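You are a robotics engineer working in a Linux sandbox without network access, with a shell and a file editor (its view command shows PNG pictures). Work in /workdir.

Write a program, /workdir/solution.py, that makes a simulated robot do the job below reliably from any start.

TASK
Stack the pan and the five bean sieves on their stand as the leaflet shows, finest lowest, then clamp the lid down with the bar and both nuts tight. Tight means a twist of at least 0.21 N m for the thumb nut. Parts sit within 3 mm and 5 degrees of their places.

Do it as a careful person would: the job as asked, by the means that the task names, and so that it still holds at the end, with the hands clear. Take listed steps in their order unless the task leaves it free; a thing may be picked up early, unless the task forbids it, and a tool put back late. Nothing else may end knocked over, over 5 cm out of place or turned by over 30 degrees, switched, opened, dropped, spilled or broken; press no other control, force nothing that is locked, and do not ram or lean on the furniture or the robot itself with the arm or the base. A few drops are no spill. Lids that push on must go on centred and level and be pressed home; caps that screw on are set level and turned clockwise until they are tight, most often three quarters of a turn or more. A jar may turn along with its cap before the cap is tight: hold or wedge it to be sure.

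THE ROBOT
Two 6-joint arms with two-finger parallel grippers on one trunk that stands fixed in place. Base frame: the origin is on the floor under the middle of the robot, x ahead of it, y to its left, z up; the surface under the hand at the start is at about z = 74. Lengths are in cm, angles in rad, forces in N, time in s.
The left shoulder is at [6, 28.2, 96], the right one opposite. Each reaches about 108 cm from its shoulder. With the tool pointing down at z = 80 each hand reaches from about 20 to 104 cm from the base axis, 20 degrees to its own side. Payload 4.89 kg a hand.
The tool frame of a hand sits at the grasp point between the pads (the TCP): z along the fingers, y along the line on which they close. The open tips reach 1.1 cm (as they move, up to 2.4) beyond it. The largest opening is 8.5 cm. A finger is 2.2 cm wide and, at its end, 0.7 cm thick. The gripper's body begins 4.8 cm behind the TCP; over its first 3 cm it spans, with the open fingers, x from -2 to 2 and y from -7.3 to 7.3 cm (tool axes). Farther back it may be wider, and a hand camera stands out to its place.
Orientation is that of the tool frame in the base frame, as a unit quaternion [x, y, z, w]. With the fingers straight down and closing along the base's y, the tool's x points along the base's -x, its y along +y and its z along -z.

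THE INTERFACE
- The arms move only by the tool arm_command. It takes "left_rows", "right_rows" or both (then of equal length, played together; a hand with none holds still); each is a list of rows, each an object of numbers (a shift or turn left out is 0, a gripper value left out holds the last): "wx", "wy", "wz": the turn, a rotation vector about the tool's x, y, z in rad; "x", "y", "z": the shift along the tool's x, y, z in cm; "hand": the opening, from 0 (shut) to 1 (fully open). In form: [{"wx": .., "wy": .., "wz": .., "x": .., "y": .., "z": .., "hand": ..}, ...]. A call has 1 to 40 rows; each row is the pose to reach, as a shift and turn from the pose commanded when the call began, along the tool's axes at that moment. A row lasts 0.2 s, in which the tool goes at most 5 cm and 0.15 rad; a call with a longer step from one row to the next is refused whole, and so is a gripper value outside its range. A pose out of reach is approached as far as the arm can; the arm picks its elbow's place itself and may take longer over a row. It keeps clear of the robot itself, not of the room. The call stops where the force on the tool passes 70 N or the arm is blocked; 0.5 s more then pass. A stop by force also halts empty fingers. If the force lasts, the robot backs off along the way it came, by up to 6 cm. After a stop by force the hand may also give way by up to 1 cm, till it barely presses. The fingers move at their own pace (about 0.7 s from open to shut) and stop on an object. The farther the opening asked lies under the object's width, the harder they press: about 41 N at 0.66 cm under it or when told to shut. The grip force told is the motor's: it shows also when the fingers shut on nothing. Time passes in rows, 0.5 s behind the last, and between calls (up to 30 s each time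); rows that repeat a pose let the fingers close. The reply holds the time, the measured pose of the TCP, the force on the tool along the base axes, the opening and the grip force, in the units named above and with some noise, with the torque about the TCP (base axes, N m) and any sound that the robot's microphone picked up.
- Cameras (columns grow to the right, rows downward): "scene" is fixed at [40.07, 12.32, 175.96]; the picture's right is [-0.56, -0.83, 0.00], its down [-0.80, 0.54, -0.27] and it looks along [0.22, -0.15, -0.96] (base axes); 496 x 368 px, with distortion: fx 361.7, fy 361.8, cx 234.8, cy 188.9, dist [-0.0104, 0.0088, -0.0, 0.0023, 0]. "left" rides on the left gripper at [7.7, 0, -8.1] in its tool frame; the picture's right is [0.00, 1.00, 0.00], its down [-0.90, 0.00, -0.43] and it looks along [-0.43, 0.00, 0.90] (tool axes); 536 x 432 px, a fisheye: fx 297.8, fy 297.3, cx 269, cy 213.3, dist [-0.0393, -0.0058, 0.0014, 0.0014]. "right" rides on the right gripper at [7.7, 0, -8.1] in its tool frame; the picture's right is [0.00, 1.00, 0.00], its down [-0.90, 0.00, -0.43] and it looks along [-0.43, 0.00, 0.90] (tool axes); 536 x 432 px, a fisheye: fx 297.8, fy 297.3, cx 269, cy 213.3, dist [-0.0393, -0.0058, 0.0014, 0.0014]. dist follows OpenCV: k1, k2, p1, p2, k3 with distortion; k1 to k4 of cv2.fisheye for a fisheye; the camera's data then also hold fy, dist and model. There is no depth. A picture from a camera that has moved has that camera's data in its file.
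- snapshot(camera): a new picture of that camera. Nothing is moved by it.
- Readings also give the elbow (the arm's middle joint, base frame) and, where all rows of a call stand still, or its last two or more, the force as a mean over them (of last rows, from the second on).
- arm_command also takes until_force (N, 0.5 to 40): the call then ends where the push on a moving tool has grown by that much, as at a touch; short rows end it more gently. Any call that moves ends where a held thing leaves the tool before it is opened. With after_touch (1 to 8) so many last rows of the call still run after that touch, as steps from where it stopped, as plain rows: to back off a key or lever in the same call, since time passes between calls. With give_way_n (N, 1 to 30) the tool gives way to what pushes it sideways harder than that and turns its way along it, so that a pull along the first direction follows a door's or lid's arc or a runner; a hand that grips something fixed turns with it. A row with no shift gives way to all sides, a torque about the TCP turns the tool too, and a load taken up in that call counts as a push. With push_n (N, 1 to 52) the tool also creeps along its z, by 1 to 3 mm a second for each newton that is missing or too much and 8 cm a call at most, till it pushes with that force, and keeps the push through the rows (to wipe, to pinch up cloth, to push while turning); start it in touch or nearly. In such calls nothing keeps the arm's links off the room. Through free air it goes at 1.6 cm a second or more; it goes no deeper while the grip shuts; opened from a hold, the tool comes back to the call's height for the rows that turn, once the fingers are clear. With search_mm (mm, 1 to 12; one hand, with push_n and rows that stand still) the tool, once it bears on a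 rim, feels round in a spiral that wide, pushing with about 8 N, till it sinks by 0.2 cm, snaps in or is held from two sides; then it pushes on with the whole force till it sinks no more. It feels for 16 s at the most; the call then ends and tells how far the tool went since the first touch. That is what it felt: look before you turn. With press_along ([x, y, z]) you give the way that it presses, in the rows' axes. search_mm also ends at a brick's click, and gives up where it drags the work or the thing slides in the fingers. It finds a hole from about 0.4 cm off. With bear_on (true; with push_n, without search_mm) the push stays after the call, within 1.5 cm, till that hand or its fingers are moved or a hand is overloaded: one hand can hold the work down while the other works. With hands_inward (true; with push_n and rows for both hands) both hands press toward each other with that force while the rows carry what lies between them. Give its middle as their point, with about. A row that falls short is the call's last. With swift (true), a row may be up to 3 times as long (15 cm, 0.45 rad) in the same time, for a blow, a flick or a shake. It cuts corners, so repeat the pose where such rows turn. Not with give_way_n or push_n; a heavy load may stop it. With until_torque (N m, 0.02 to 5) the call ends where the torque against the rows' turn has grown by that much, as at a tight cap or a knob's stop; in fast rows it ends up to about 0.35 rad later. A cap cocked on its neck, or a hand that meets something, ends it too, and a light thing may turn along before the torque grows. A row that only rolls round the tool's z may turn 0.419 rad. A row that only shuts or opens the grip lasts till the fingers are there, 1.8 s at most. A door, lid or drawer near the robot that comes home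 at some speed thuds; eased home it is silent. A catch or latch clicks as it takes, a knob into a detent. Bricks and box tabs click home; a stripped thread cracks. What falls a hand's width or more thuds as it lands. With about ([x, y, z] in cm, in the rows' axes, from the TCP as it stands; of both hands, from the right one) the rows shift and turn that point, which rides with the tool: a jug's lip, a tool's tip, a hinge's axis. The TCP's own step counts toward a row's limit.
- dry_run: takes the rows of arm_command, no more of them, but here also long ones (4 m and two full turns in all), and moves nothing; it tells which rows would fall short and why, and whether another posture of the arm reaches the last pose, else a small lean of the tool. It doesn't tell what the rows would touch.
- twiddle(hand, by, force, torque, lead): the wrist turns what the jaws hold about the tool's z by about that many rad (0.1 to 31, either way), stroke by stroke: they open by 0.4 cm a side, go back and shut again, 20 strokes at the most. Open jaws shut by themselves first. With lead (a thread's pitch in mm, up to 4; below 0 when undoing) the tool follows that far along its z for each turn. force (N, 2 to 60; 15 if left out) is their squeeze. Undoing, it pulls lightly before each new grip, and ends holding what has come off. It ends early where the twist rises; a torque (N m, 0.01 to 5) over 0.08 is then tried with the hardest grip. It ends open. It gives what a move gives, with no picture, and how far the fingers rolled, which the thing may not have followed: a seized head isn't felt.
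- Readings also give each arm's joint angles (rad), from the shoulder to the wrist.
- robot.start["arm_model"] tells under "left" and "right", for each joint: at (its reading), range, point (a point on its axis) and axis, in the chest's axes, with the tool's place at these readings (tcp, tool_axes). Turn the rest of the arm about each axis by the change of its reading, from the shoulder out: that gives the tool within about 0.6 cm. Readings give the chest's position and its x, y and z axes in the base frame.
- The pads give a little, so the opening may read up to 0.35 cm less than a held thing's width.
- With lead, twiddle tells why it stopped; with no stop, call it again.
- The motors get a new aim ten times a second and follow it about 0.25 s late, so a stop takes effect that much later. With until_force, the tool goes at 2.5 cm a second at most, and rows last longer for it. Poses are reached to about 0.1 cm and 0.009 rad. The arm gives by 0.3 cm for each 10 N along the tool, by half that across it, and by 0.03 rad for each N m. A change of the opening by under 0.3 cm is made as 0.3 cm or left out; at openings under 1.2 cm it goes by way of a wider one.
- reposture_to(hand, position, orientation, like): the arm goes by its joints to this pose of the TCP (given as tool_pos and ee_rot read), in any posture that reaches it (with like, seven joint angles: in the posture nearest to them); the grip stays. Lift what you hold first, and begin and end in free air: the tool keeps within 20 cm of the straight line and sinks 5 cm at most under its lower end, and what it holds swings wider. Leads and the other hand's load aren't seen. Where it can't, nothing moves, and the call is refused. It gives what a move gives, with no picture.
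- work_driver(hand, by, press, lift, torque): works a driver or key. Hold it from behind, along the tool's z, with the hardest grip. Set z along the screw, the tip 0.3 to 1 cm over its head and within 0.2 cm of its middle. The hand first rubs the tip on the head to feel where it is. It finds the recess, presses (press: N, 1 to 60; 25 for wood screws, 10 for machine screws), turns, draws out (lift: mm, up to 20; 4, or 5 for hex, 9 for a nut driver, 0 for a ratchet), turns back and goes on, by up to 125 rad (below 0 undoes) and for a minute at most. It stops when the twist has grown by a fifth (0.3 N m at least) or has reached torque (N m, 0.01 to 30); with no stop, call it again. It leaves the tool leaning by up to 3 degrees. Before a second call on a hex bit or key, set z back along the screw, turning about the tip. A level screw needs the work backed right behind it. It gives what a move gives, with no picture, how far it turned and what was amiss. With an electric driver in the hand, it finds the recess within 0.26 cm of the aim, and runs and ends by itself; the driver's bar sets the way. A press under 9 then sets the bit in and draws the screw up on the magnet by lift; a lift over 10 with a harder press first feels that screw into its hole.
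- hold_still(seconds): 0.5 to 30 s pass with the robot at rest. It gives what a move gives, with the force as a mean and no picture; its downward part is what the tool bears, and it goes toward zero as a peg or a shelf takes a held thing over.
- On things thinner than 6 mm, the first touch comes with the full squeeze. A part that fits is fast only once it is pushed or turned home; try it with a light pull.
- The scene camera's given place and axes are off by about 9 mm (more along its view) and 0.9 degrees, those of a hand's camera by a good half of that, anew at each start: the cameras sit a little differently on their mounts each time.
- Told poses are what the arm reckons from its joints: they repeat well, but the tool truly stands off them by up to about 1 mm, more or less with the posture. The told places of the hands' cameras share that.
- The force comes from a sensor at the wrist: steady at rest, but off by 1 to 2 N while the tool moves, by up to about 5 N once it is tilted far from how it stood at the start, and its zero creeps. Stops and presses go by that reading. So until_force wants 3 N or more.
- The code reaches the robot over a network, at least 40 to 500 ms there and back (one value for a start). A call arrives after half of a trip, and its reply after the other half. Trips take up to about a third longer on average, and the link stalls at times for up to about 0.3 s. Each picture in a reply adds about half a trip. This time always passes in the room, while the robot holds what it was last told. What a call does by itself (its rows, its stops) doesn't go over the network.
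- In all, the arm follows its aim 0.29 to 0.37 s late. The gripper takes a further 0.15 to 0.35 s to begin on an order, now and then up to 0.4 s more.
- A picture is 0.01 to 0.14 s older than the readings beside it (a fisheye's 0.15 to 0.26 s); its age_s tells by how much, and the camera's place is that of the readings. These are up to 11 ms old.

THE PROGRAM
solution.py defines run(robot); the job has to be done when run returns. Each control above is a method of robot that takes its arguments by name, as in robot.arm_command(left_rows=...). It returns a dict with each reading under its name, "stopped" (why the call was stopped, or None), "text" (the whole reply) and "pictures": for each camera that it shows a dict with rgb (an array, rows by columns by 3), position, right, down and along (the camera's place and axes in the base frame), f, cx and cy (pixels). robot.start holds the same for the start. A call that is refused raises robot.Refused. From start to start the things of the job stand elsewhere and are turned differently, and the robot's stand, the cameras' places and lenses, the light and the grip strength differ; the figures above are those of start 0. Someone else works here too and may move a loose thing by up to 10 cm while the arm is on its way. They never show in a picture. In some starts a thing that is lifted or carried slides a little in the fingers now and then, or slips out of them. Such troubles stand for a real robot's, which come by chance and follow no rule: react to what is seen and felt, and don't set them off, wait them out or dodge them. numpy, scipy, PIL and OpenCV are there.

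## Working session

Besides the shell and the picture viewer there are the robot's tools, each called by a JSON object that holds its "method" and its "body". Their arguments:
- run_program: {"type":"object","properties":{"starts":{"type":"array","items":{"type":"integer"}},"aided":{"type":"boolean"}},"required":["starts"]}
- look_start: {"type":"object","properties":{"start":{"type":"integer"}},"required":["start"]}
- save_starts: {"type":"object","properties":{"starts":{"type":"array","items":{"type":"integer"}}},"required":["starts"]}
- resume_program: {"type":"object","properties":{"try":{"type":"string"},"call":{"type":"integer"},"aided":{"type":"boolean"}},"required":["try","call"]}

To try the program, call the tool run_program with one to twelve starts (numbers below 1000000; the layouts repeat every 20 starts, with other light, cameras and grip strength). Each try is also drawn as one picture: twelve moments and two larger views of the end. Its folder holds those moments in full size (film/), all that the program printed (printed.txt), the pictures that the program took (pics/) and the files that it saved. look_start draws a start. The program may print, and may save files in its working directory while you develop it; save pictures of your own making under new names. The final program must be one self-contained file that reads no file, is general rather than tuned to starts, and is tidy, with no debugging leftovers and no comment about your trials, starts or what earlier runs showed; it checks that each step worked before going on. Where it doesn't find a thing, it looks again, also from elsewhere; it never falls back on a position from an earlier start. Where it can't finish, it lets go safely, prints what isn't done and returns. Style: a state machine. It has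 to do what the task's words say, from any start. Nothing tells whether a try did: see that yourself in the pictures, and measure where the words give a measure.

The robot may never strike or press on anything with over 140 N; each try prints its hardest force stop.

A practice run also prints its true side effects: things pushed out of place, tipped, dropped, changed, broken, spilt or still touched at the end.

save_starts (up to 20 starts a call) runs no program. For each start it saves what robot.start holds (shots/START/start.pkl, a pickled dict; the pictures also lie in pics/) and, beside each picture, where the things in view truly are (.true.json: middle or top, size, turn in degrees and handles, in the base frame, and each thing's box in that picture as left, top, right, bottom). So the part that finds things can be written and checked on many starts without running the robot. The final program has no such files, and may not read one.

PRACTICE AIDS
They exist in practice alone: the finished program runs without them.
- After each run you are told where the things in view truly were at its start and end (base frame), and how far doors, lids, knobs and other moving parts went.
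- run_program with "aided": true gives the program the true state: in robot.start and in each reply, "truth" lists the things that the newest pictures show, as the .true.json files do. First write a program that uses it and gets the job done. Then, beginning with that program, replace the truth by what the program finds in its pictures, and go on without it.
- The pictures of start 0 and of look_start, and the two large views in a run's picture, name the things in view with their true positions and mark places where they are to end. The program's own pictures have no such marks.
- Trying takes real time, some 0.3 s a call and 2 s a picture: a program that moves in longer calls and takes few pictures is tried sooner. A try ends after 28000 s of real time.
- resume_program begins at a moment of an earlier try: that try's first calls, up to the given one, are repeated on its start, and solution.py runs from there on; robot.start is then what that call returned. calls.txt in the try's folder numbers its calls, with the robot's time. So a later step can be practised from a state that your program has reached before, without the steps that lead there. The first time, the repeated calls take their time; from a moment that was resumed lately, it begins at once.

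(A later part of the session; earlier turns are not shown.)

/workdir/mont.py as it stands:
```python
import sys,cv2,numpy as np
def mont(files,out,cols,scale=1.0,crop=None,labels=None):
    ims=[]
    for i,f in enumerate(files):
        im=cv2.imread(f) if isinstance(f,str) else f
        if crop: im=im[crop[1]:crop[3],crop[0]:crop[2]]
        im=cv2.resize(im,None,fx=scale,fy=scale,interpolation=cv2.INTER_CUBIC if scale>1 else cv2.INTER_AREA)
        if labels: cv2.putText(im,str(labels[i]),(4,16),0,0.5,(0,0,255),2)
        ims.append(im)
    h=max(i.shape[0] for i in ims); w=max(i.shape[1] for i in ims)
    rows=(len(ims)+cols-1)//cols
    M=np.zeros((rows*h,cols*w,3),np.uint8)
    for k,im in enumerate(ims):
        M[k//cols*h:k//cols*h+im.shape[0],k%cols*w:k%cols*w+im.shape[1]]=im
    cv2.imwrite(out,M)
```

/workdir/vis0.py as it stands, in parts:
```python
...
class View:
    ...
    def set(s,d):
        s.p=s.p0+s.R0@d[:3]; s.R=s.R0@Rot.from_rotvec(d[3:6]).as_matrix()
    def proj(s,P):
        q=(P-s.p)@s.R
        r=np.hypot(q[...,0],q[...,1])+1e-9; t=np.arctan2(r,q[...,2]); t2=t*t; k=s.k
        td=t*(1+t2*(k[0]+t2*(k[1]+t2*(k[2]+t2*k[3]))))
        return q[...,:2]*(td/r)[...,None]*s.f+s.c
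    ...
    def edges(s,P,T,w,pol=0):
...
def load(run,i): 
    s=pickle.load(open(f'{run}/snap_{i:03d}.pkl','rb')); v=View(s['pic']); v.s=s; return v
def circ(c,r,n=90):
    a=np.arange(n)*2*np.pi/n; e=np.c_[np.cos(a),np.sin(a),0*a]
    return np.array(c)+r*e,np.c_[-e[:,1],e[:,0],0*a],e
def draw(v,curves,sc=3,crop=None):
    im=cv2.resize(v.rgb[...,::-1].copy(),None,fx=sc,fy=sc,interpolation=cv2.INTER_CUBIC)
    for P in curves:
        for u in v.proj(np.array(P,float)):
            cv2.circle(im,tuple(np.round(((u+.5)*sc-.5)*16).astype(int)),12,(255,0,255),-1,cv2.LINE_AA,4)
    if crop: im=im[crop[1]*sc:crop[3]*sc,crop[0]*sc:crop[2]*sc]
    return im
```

View /workdir/v/a.png

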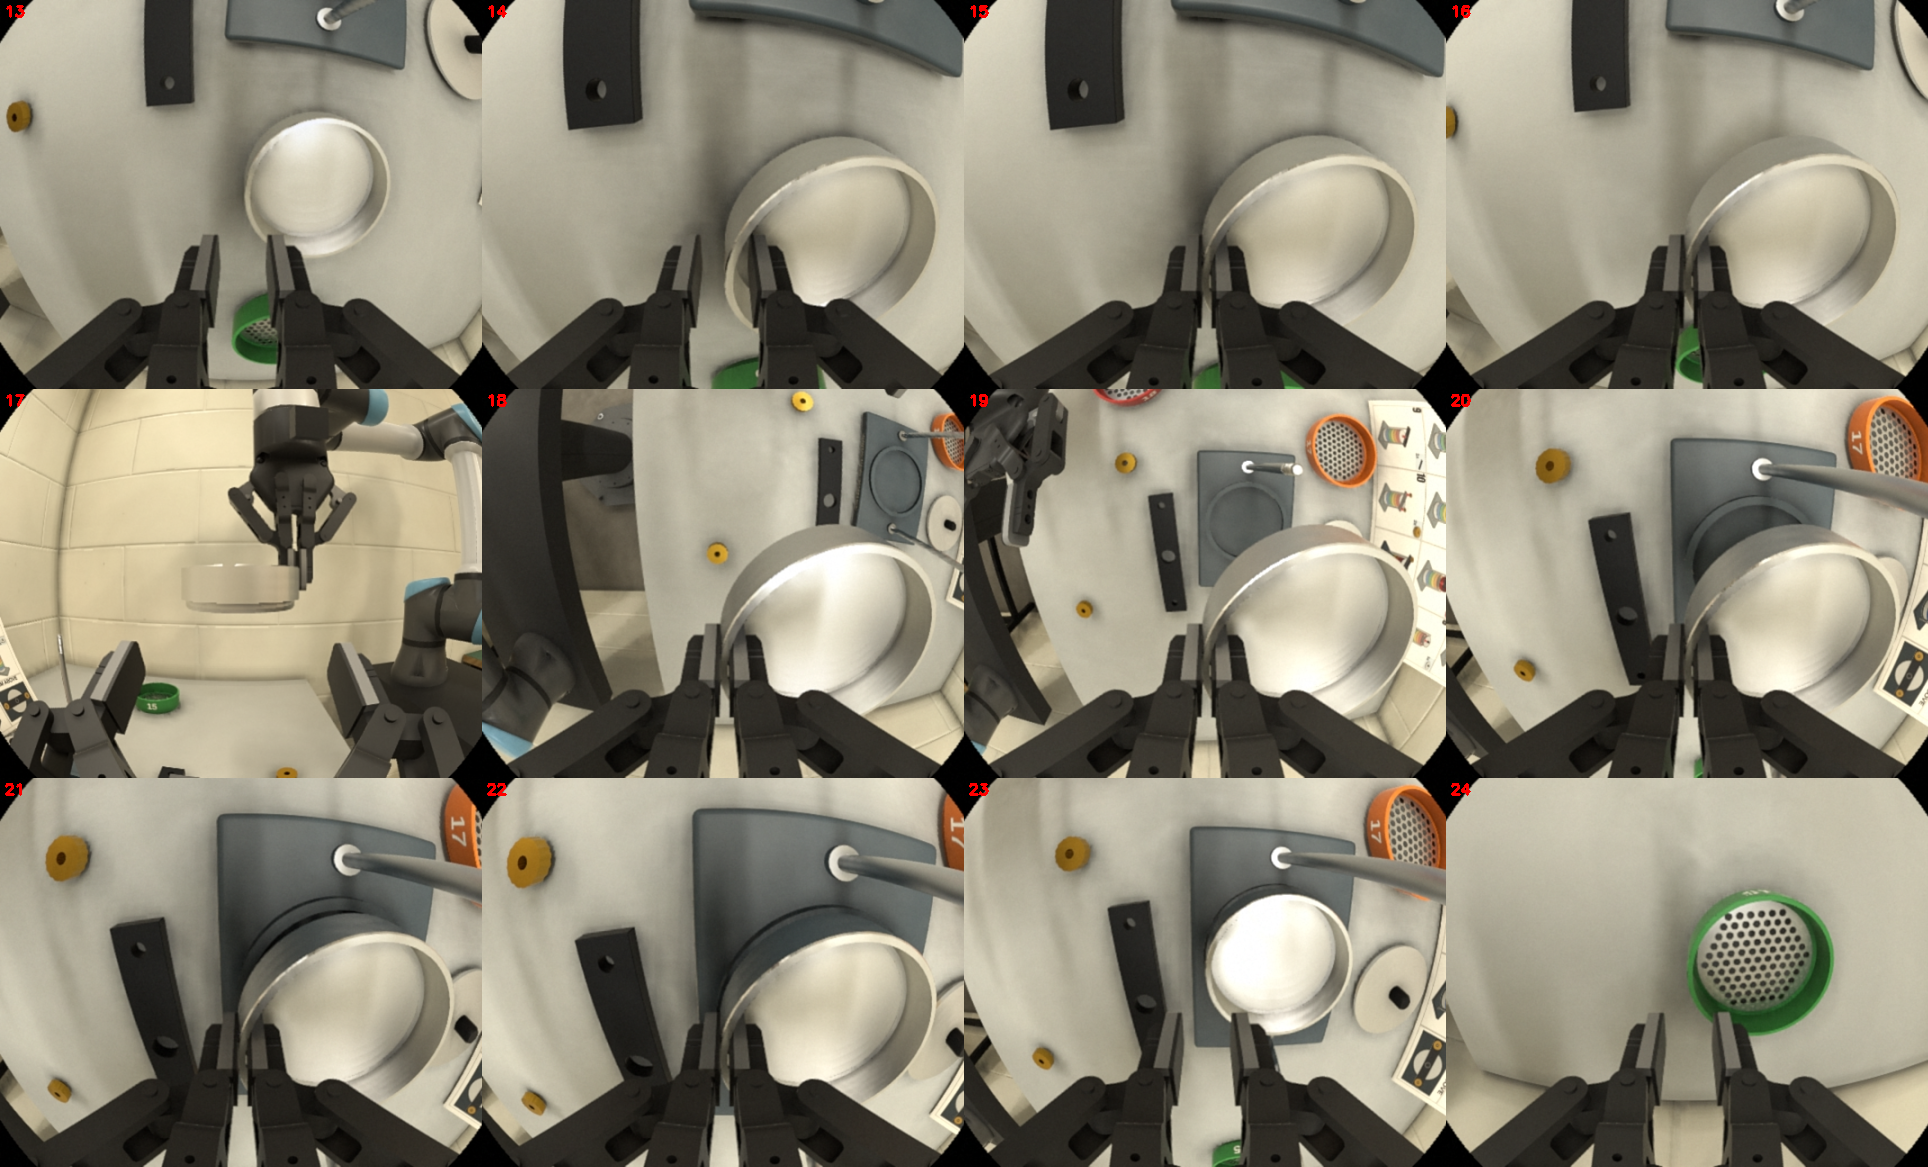

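View /workdir/v/b.png

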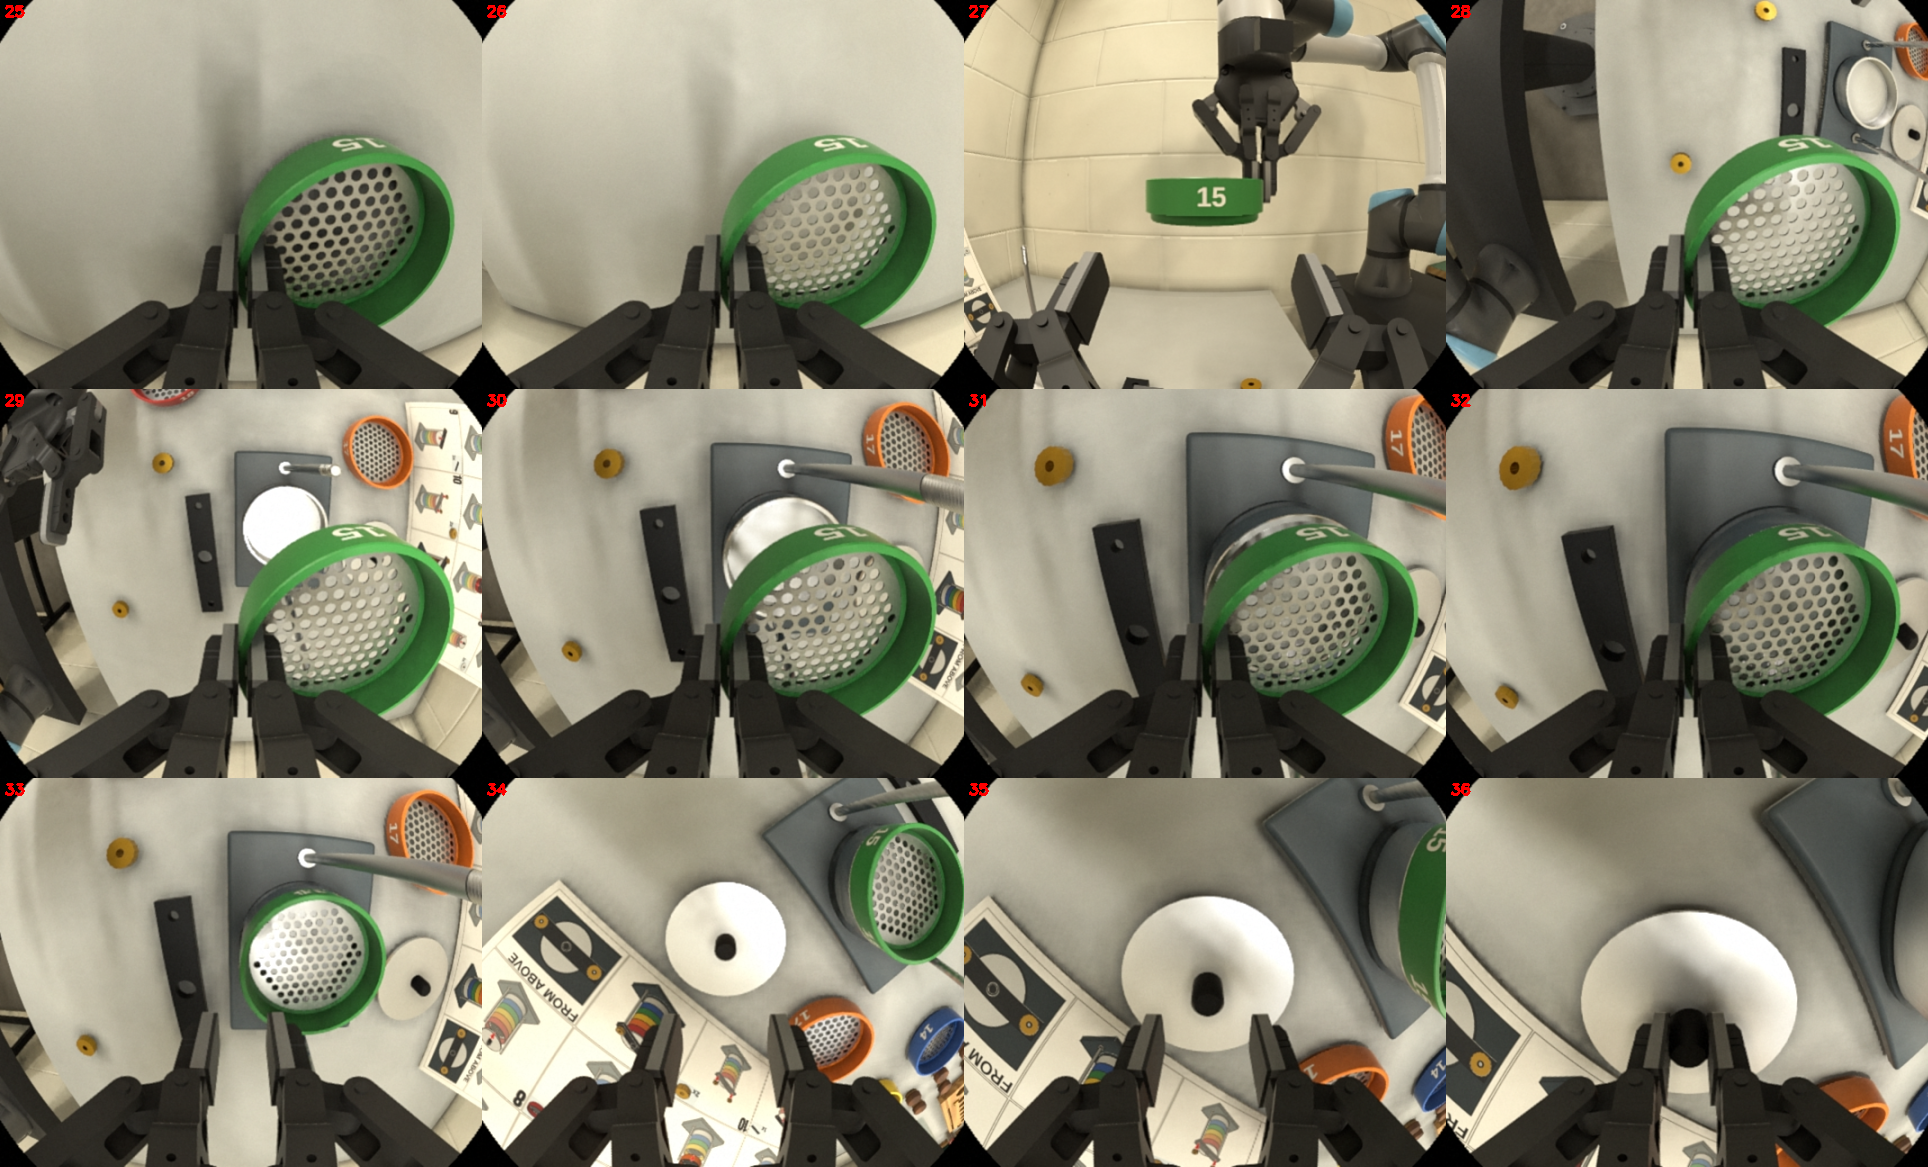

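View /workdir/v/c.png

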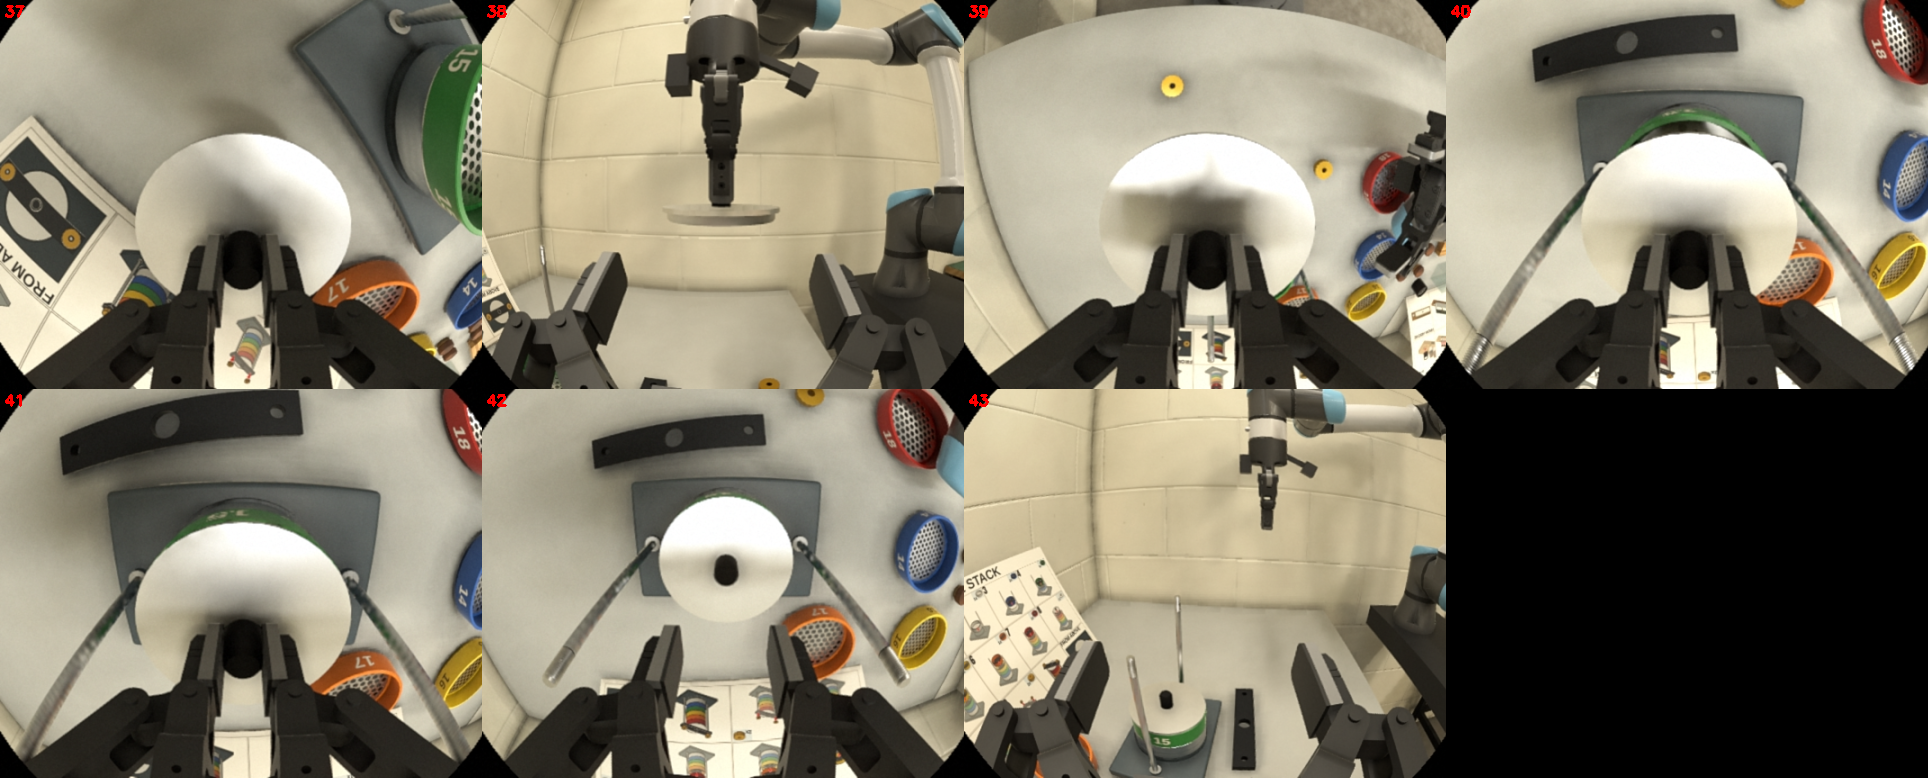

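```bash
cd /workdir; cat > cal0.py <<'E'
from vis0 import *
np.set_printoptions(suppress=True,linewidth=200)
run='runs/004_start0'
V={i:load(run,i) for i in list(range(0,13))+[24]}
S={'green':[67.2,-45.9]}
names=list(S)
x=np.r_[0.18,-0.15,0.45,0.015,-0.007,0.002,5.35,5.05,77.6,0,np.array([S[n] for n in names]).ravel()]
def model(x,k,inner):
    return circ([x[10+2*k],x[11+2*k],x[8]],x[7] if inner else x[6])
for v in V.values():
    g=cv2.GaussianBlur(v.img,(0,0),0.8); v.sat=((g.max(2)-g.min(2))/(g.max(2)+10)*400)[...,None].repeat(3,2); v.col=v.img
for w in [10,6,4,2.5,2,1.5,1.5]:
    obs=[]
    for i,v in V.items():
        v.set(x[:6]); v.img=v.sat if w>3 else v.col
        for k in range(1):
            for inner in ((0,1) if w<3 else (0,)):
                P,T,e=model(x,k,inner)
                f=((v.p-P)*e).sum(1)
                q,n,ok=v.edges(P,T,w)
                ok&=(f>1) if inner else (f<-2)
                if ok.sum()>5: obs.append((i,k,inner,ok,q[ok],n[ok]))
    def res(x):
        for v in V.values(): v.set(x[:6])
        return np.concatenate([((V[i].proj(model(x,k,inner)[0][ok])-q)*n).sum(1) for i,k,inner,ok,q,n in obs]+[x[9:10]*100,(x[6:9]-[5.35,5.05,77.6])*(300 if w>3 else 0)])
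    n0=sum(len(o[4]) for o in obs)
    def rob(x):
        r=res(x); s=max(.4,w/5); r[:n0]=np.sign(r[:n0])*s*np.sqrt(np.log1p((r[:n0]/s)**2)); return r
    r=least_squares(rob,x); x=r.x
    print(w,len(r.fun),np.median(abs(r.fun)),np.round(x,4))
np.save('cal0.npy',x[:6])
for i,k,inner,ok,q,n in obs:
    e=((V[i].proj(model(x,k,inner)[0][ok])-q)*n).sum(1); print(i,inner,len(e),np.round([np.median(e),np.median(abs(e))],2),end='; ')
from mont import *
ims=[draw(V[i],[model(x,k,inner)[0] for k in range(1) for inner in (0,1)],3,crop=(130,110,410,360)) for i in (5,8,0,12)]
mont(ims,'v/a.png',2)
mont([run+'/snap_%03d.png'%i for i in (17,27,38)],'v/b.png',2,scale=4,crop=(190,130,410,270))
E
python3 cal0.py
```

```text
10 803 0.21652129274970033 [  0.0278  -0.1481   0.6341   0.0136  -0.0048  -0.0026   5.35     5.05    77.6007  -0.      67.2118 -45.9874]
6 800 0.2062785614892648 [  0.0293  -0.1535   0.6375   0.0134  -0.0049  -0.0024   5.3504   5.05    77.6007  -0.      67.2104 -45.9897]
4 799 0.20260366048903022 [  0.0252  -0.1536   0.6362   0.0134  -0.0047  -0.0029   5.3502   5.05    77.6006   0.      67.2104 -45.9897]
2.5 1000 0.22602913899087373 [  0.055    0.0042   0.629    0.0195  -0.0062  -0.0004   5.3297   4.9291  77.7024   0.      67.2052 -45.9802]
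2 1045 0.22793967489913325 [  0.0502   0.0435   0.6475   0.0212  -0.006   -0.001    5.3225   4.9042  77.7095   0.      67.2042 -45.9811]
1.5 1042 0.22642785500557328 [  0.0523   0.035    0.6472   0.0209  -0.0061  -0.0007   5.3237   4.9081  77.705    0.      67.2043 -45.9811]
1.5 1039 0.22590644079783778 [  0.0525   0.0369   0.6453   0.0209  -0.0061  -0.0008   5.3235   4.908   77.7083   0.      67.2042 -45.981 ]
0 0 58 [-0.08  0.26]; 0 1 19 [-0.44  0.48]; 1 0 58 [-0.    0.08]; 1 1 16 [-0.63  0.63]; 2 0 58 [-0.16  0.32]; 2 1 19 [-0.27  0.54]; 3 0 58 [0.08 0.16]; 3 1 17 [-0.57  0.57]; 4 0 58 [-0.06  0.23]; 4 1 17 [-0.46  0.46]; 5 0 56 [-0.2  0.2]; 5 1 16 [0.09 0.15]; 6 0 57 [0.18 0.21]; 6 1 17 [-0.16  0.26]; 7 0 57 [-0.31  0.31]; 7 1 16 [-0.25  0.31]; 8 0 54 [0.13 0.17]; 8 1 17 [0.4  0.43]; 9 0 56 [0.37 0.4 ]; 9 1 19 [0.25 0.29]; 10 0 58 [-0.25  0.26]; 10 1 19 [0.78 0.89]; 11 0 67 [0.   0.21]; 12 0 55 [0.26 0.26]; 12 1 24 [0.08 0.18]; 24 0 45 [0.04 0.1 ]; 24 1 24 [0.89 1.01]; 
```

View /workdir/v/a.png

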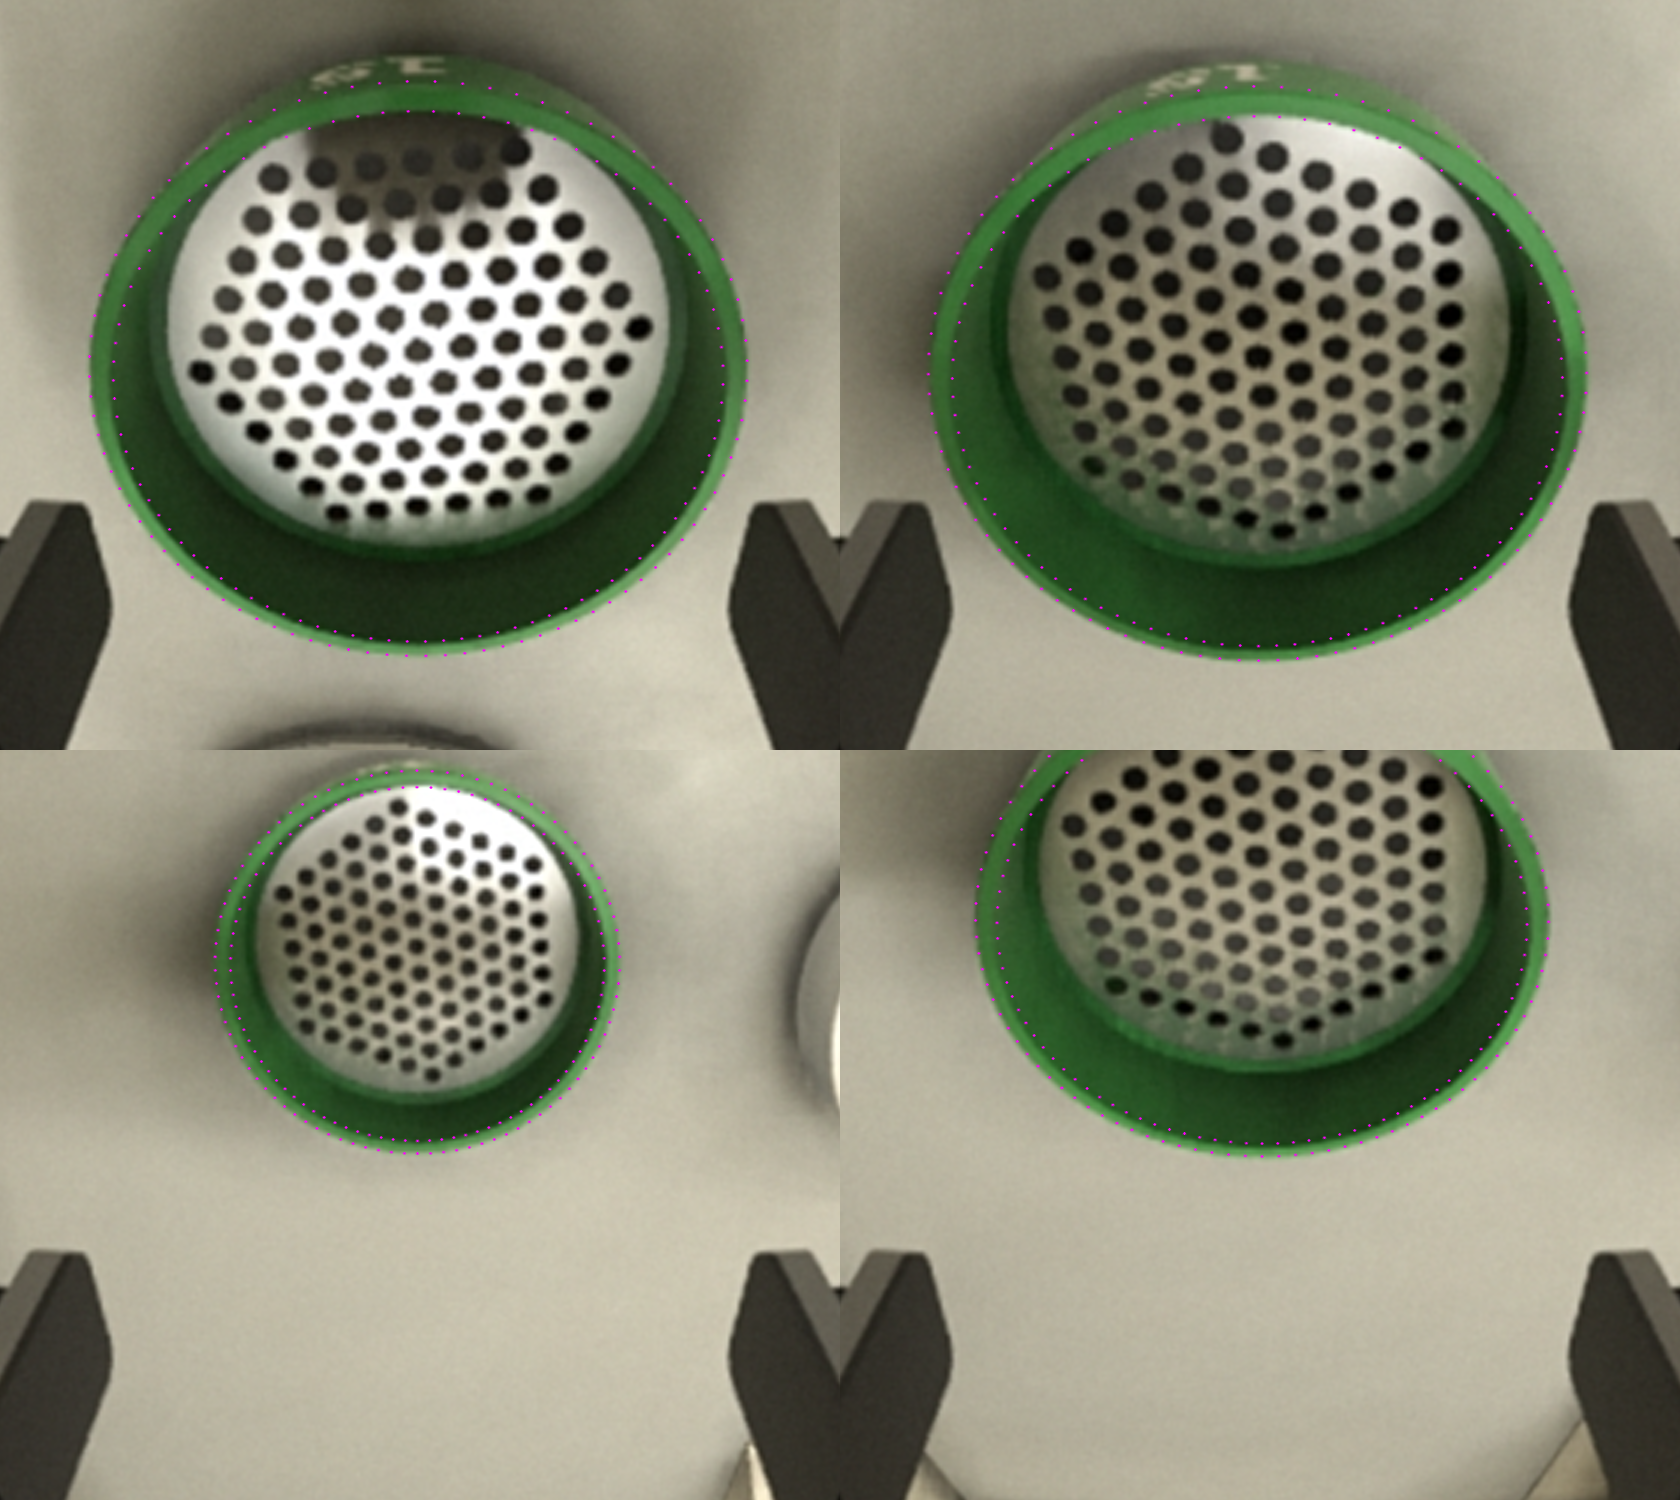

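View /workdir/v/b.png

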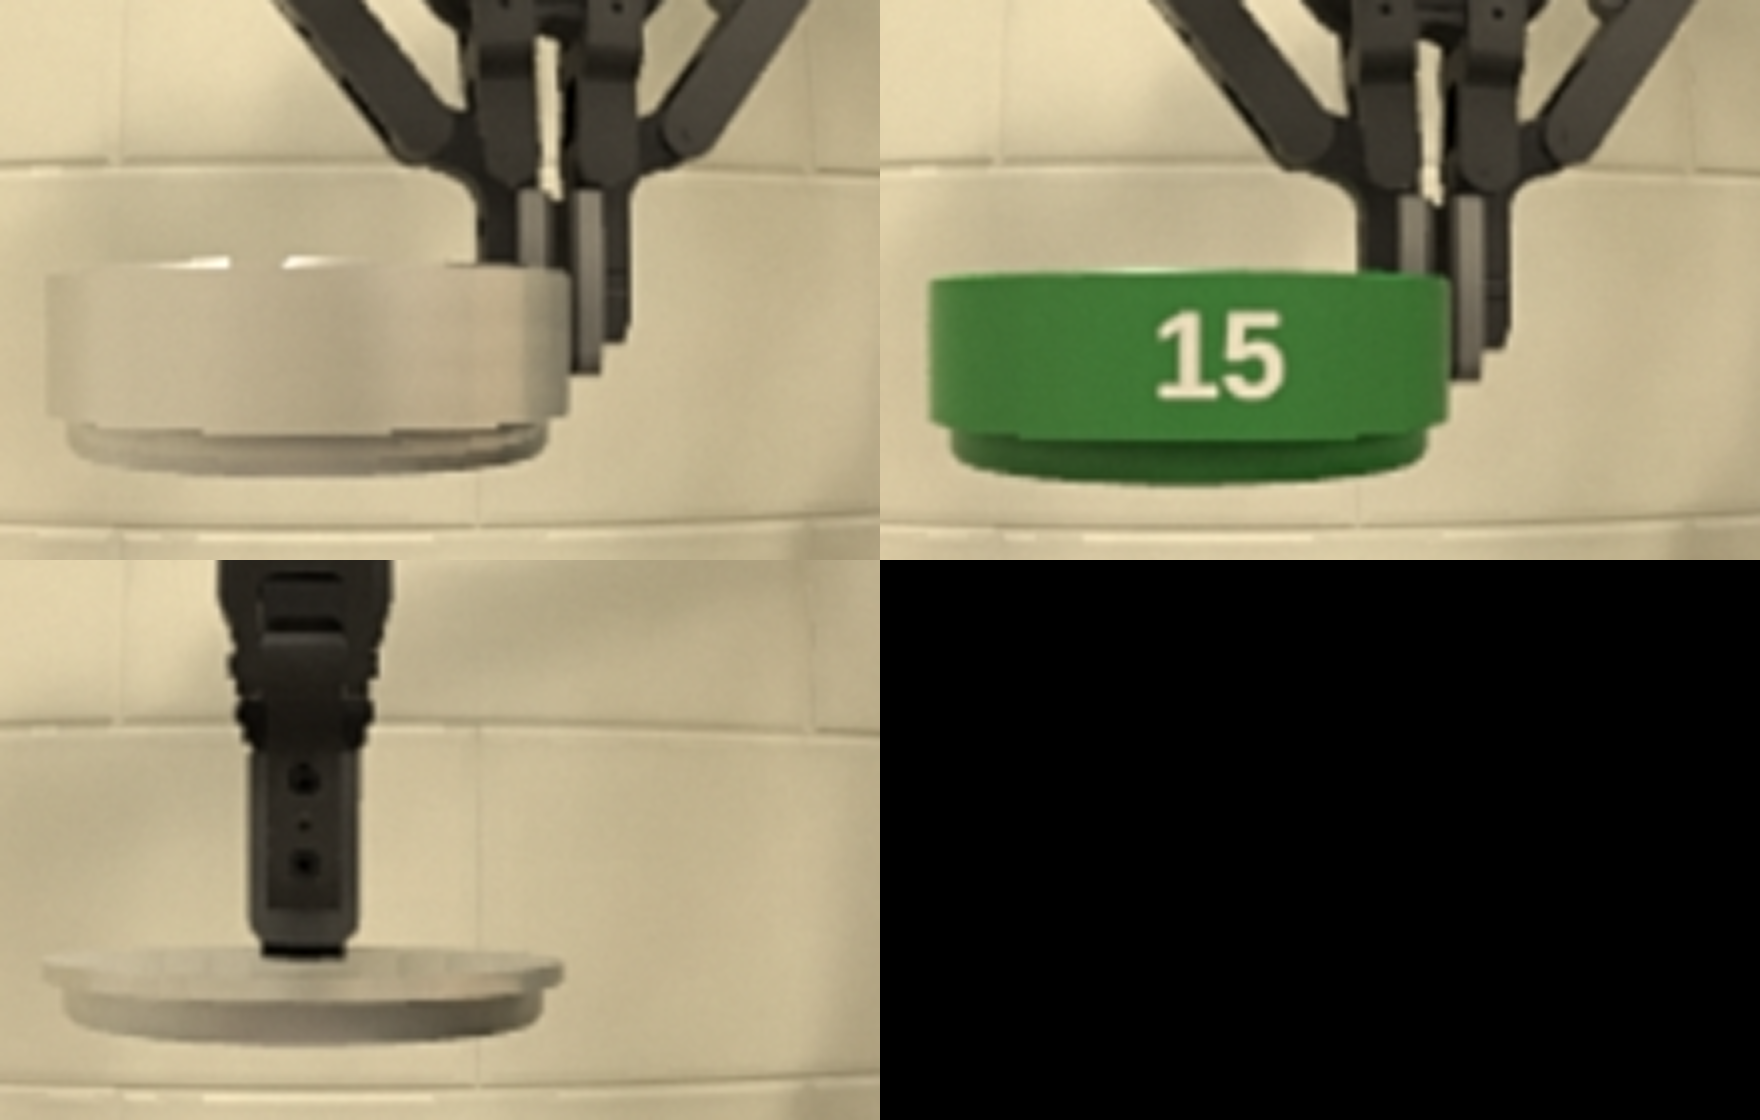

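```bash
cd /workdir; cat >> vis0.py <<'E'
def rect(v,c,z,half,res,yaw=0):
    nx,ny=int(2*half[0]/res)+1,int(2*half[1]/res)+1
    a,b=np.meshgrid((np.arange(nx)-nx//2)*res,-(np.arange(ny)-ny//2)*res)
    P=np.stack([c[0]+a*np.cos(yaw)-b*np.sin(yaw),c[1]+a*np.sin(yaw)+b*np.cos(yaw),z+0*a],-1)
    u=v.proj(P).astype('f'); im=cv2.remap(v.rgb[...,::-1].copy(),u[...,0],u[...,1],cv2.INTER_CUBIC)
    im=(255*(im/255.)**0.6).astype('uint8')
    for i in range(-int(half[0]),int(half[0])+1):
        for j in range(-int(half[1]),int(half[1])+1):
            cv2.circle(im,(int(round(nx//2+i/res)),int(round(ny//2+j/res))),1 if (i%5 or j%5) else 3,(255,0,255),-1)
    return im
E
python3 - <<'E'
from vis0 import *
from mont import *
cal=np.array([0.028,-0.15,0.635,0.0135,-0.0048,-0.0026])
def L(r,i):
    v=load('runs/00%d_start0'%r,i); v.set(cal); return v
y=np.radians(86)
mont([rect(L(3,11),[69,-9],76,(11,8),.025,y),rect(L(3,11),[69,-9],76.8,(11,8),.025,y),rect(L(3,8),[69,-9],76,(11,8),.025,y),rect(L(3,8),[69,-9],76.8,(11,8),.025,y)],'v/a.png',2)
y=np.radians(91)
mont([rect(L(4,40),[57.6,-13.5],75.2,(10,3),.0125,y),rect(L(3,8),[57.6,-13.5],75.2,(10,3),.0125,y),np.hstack([rect(L(3,7),[41.5,-21.6],75.6,(2,2),.01),rect(L(3,6),[41.5,-21.6],75.6,(2,2),.01),rect(L(3,13),[68.5,-16.5],96.3,(2,2),.01),rect(L(3,12),[68.5,-16.5],96.3,(2,2),.01)])],'v/b.png',1)
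E
```

```text
(no output)
```

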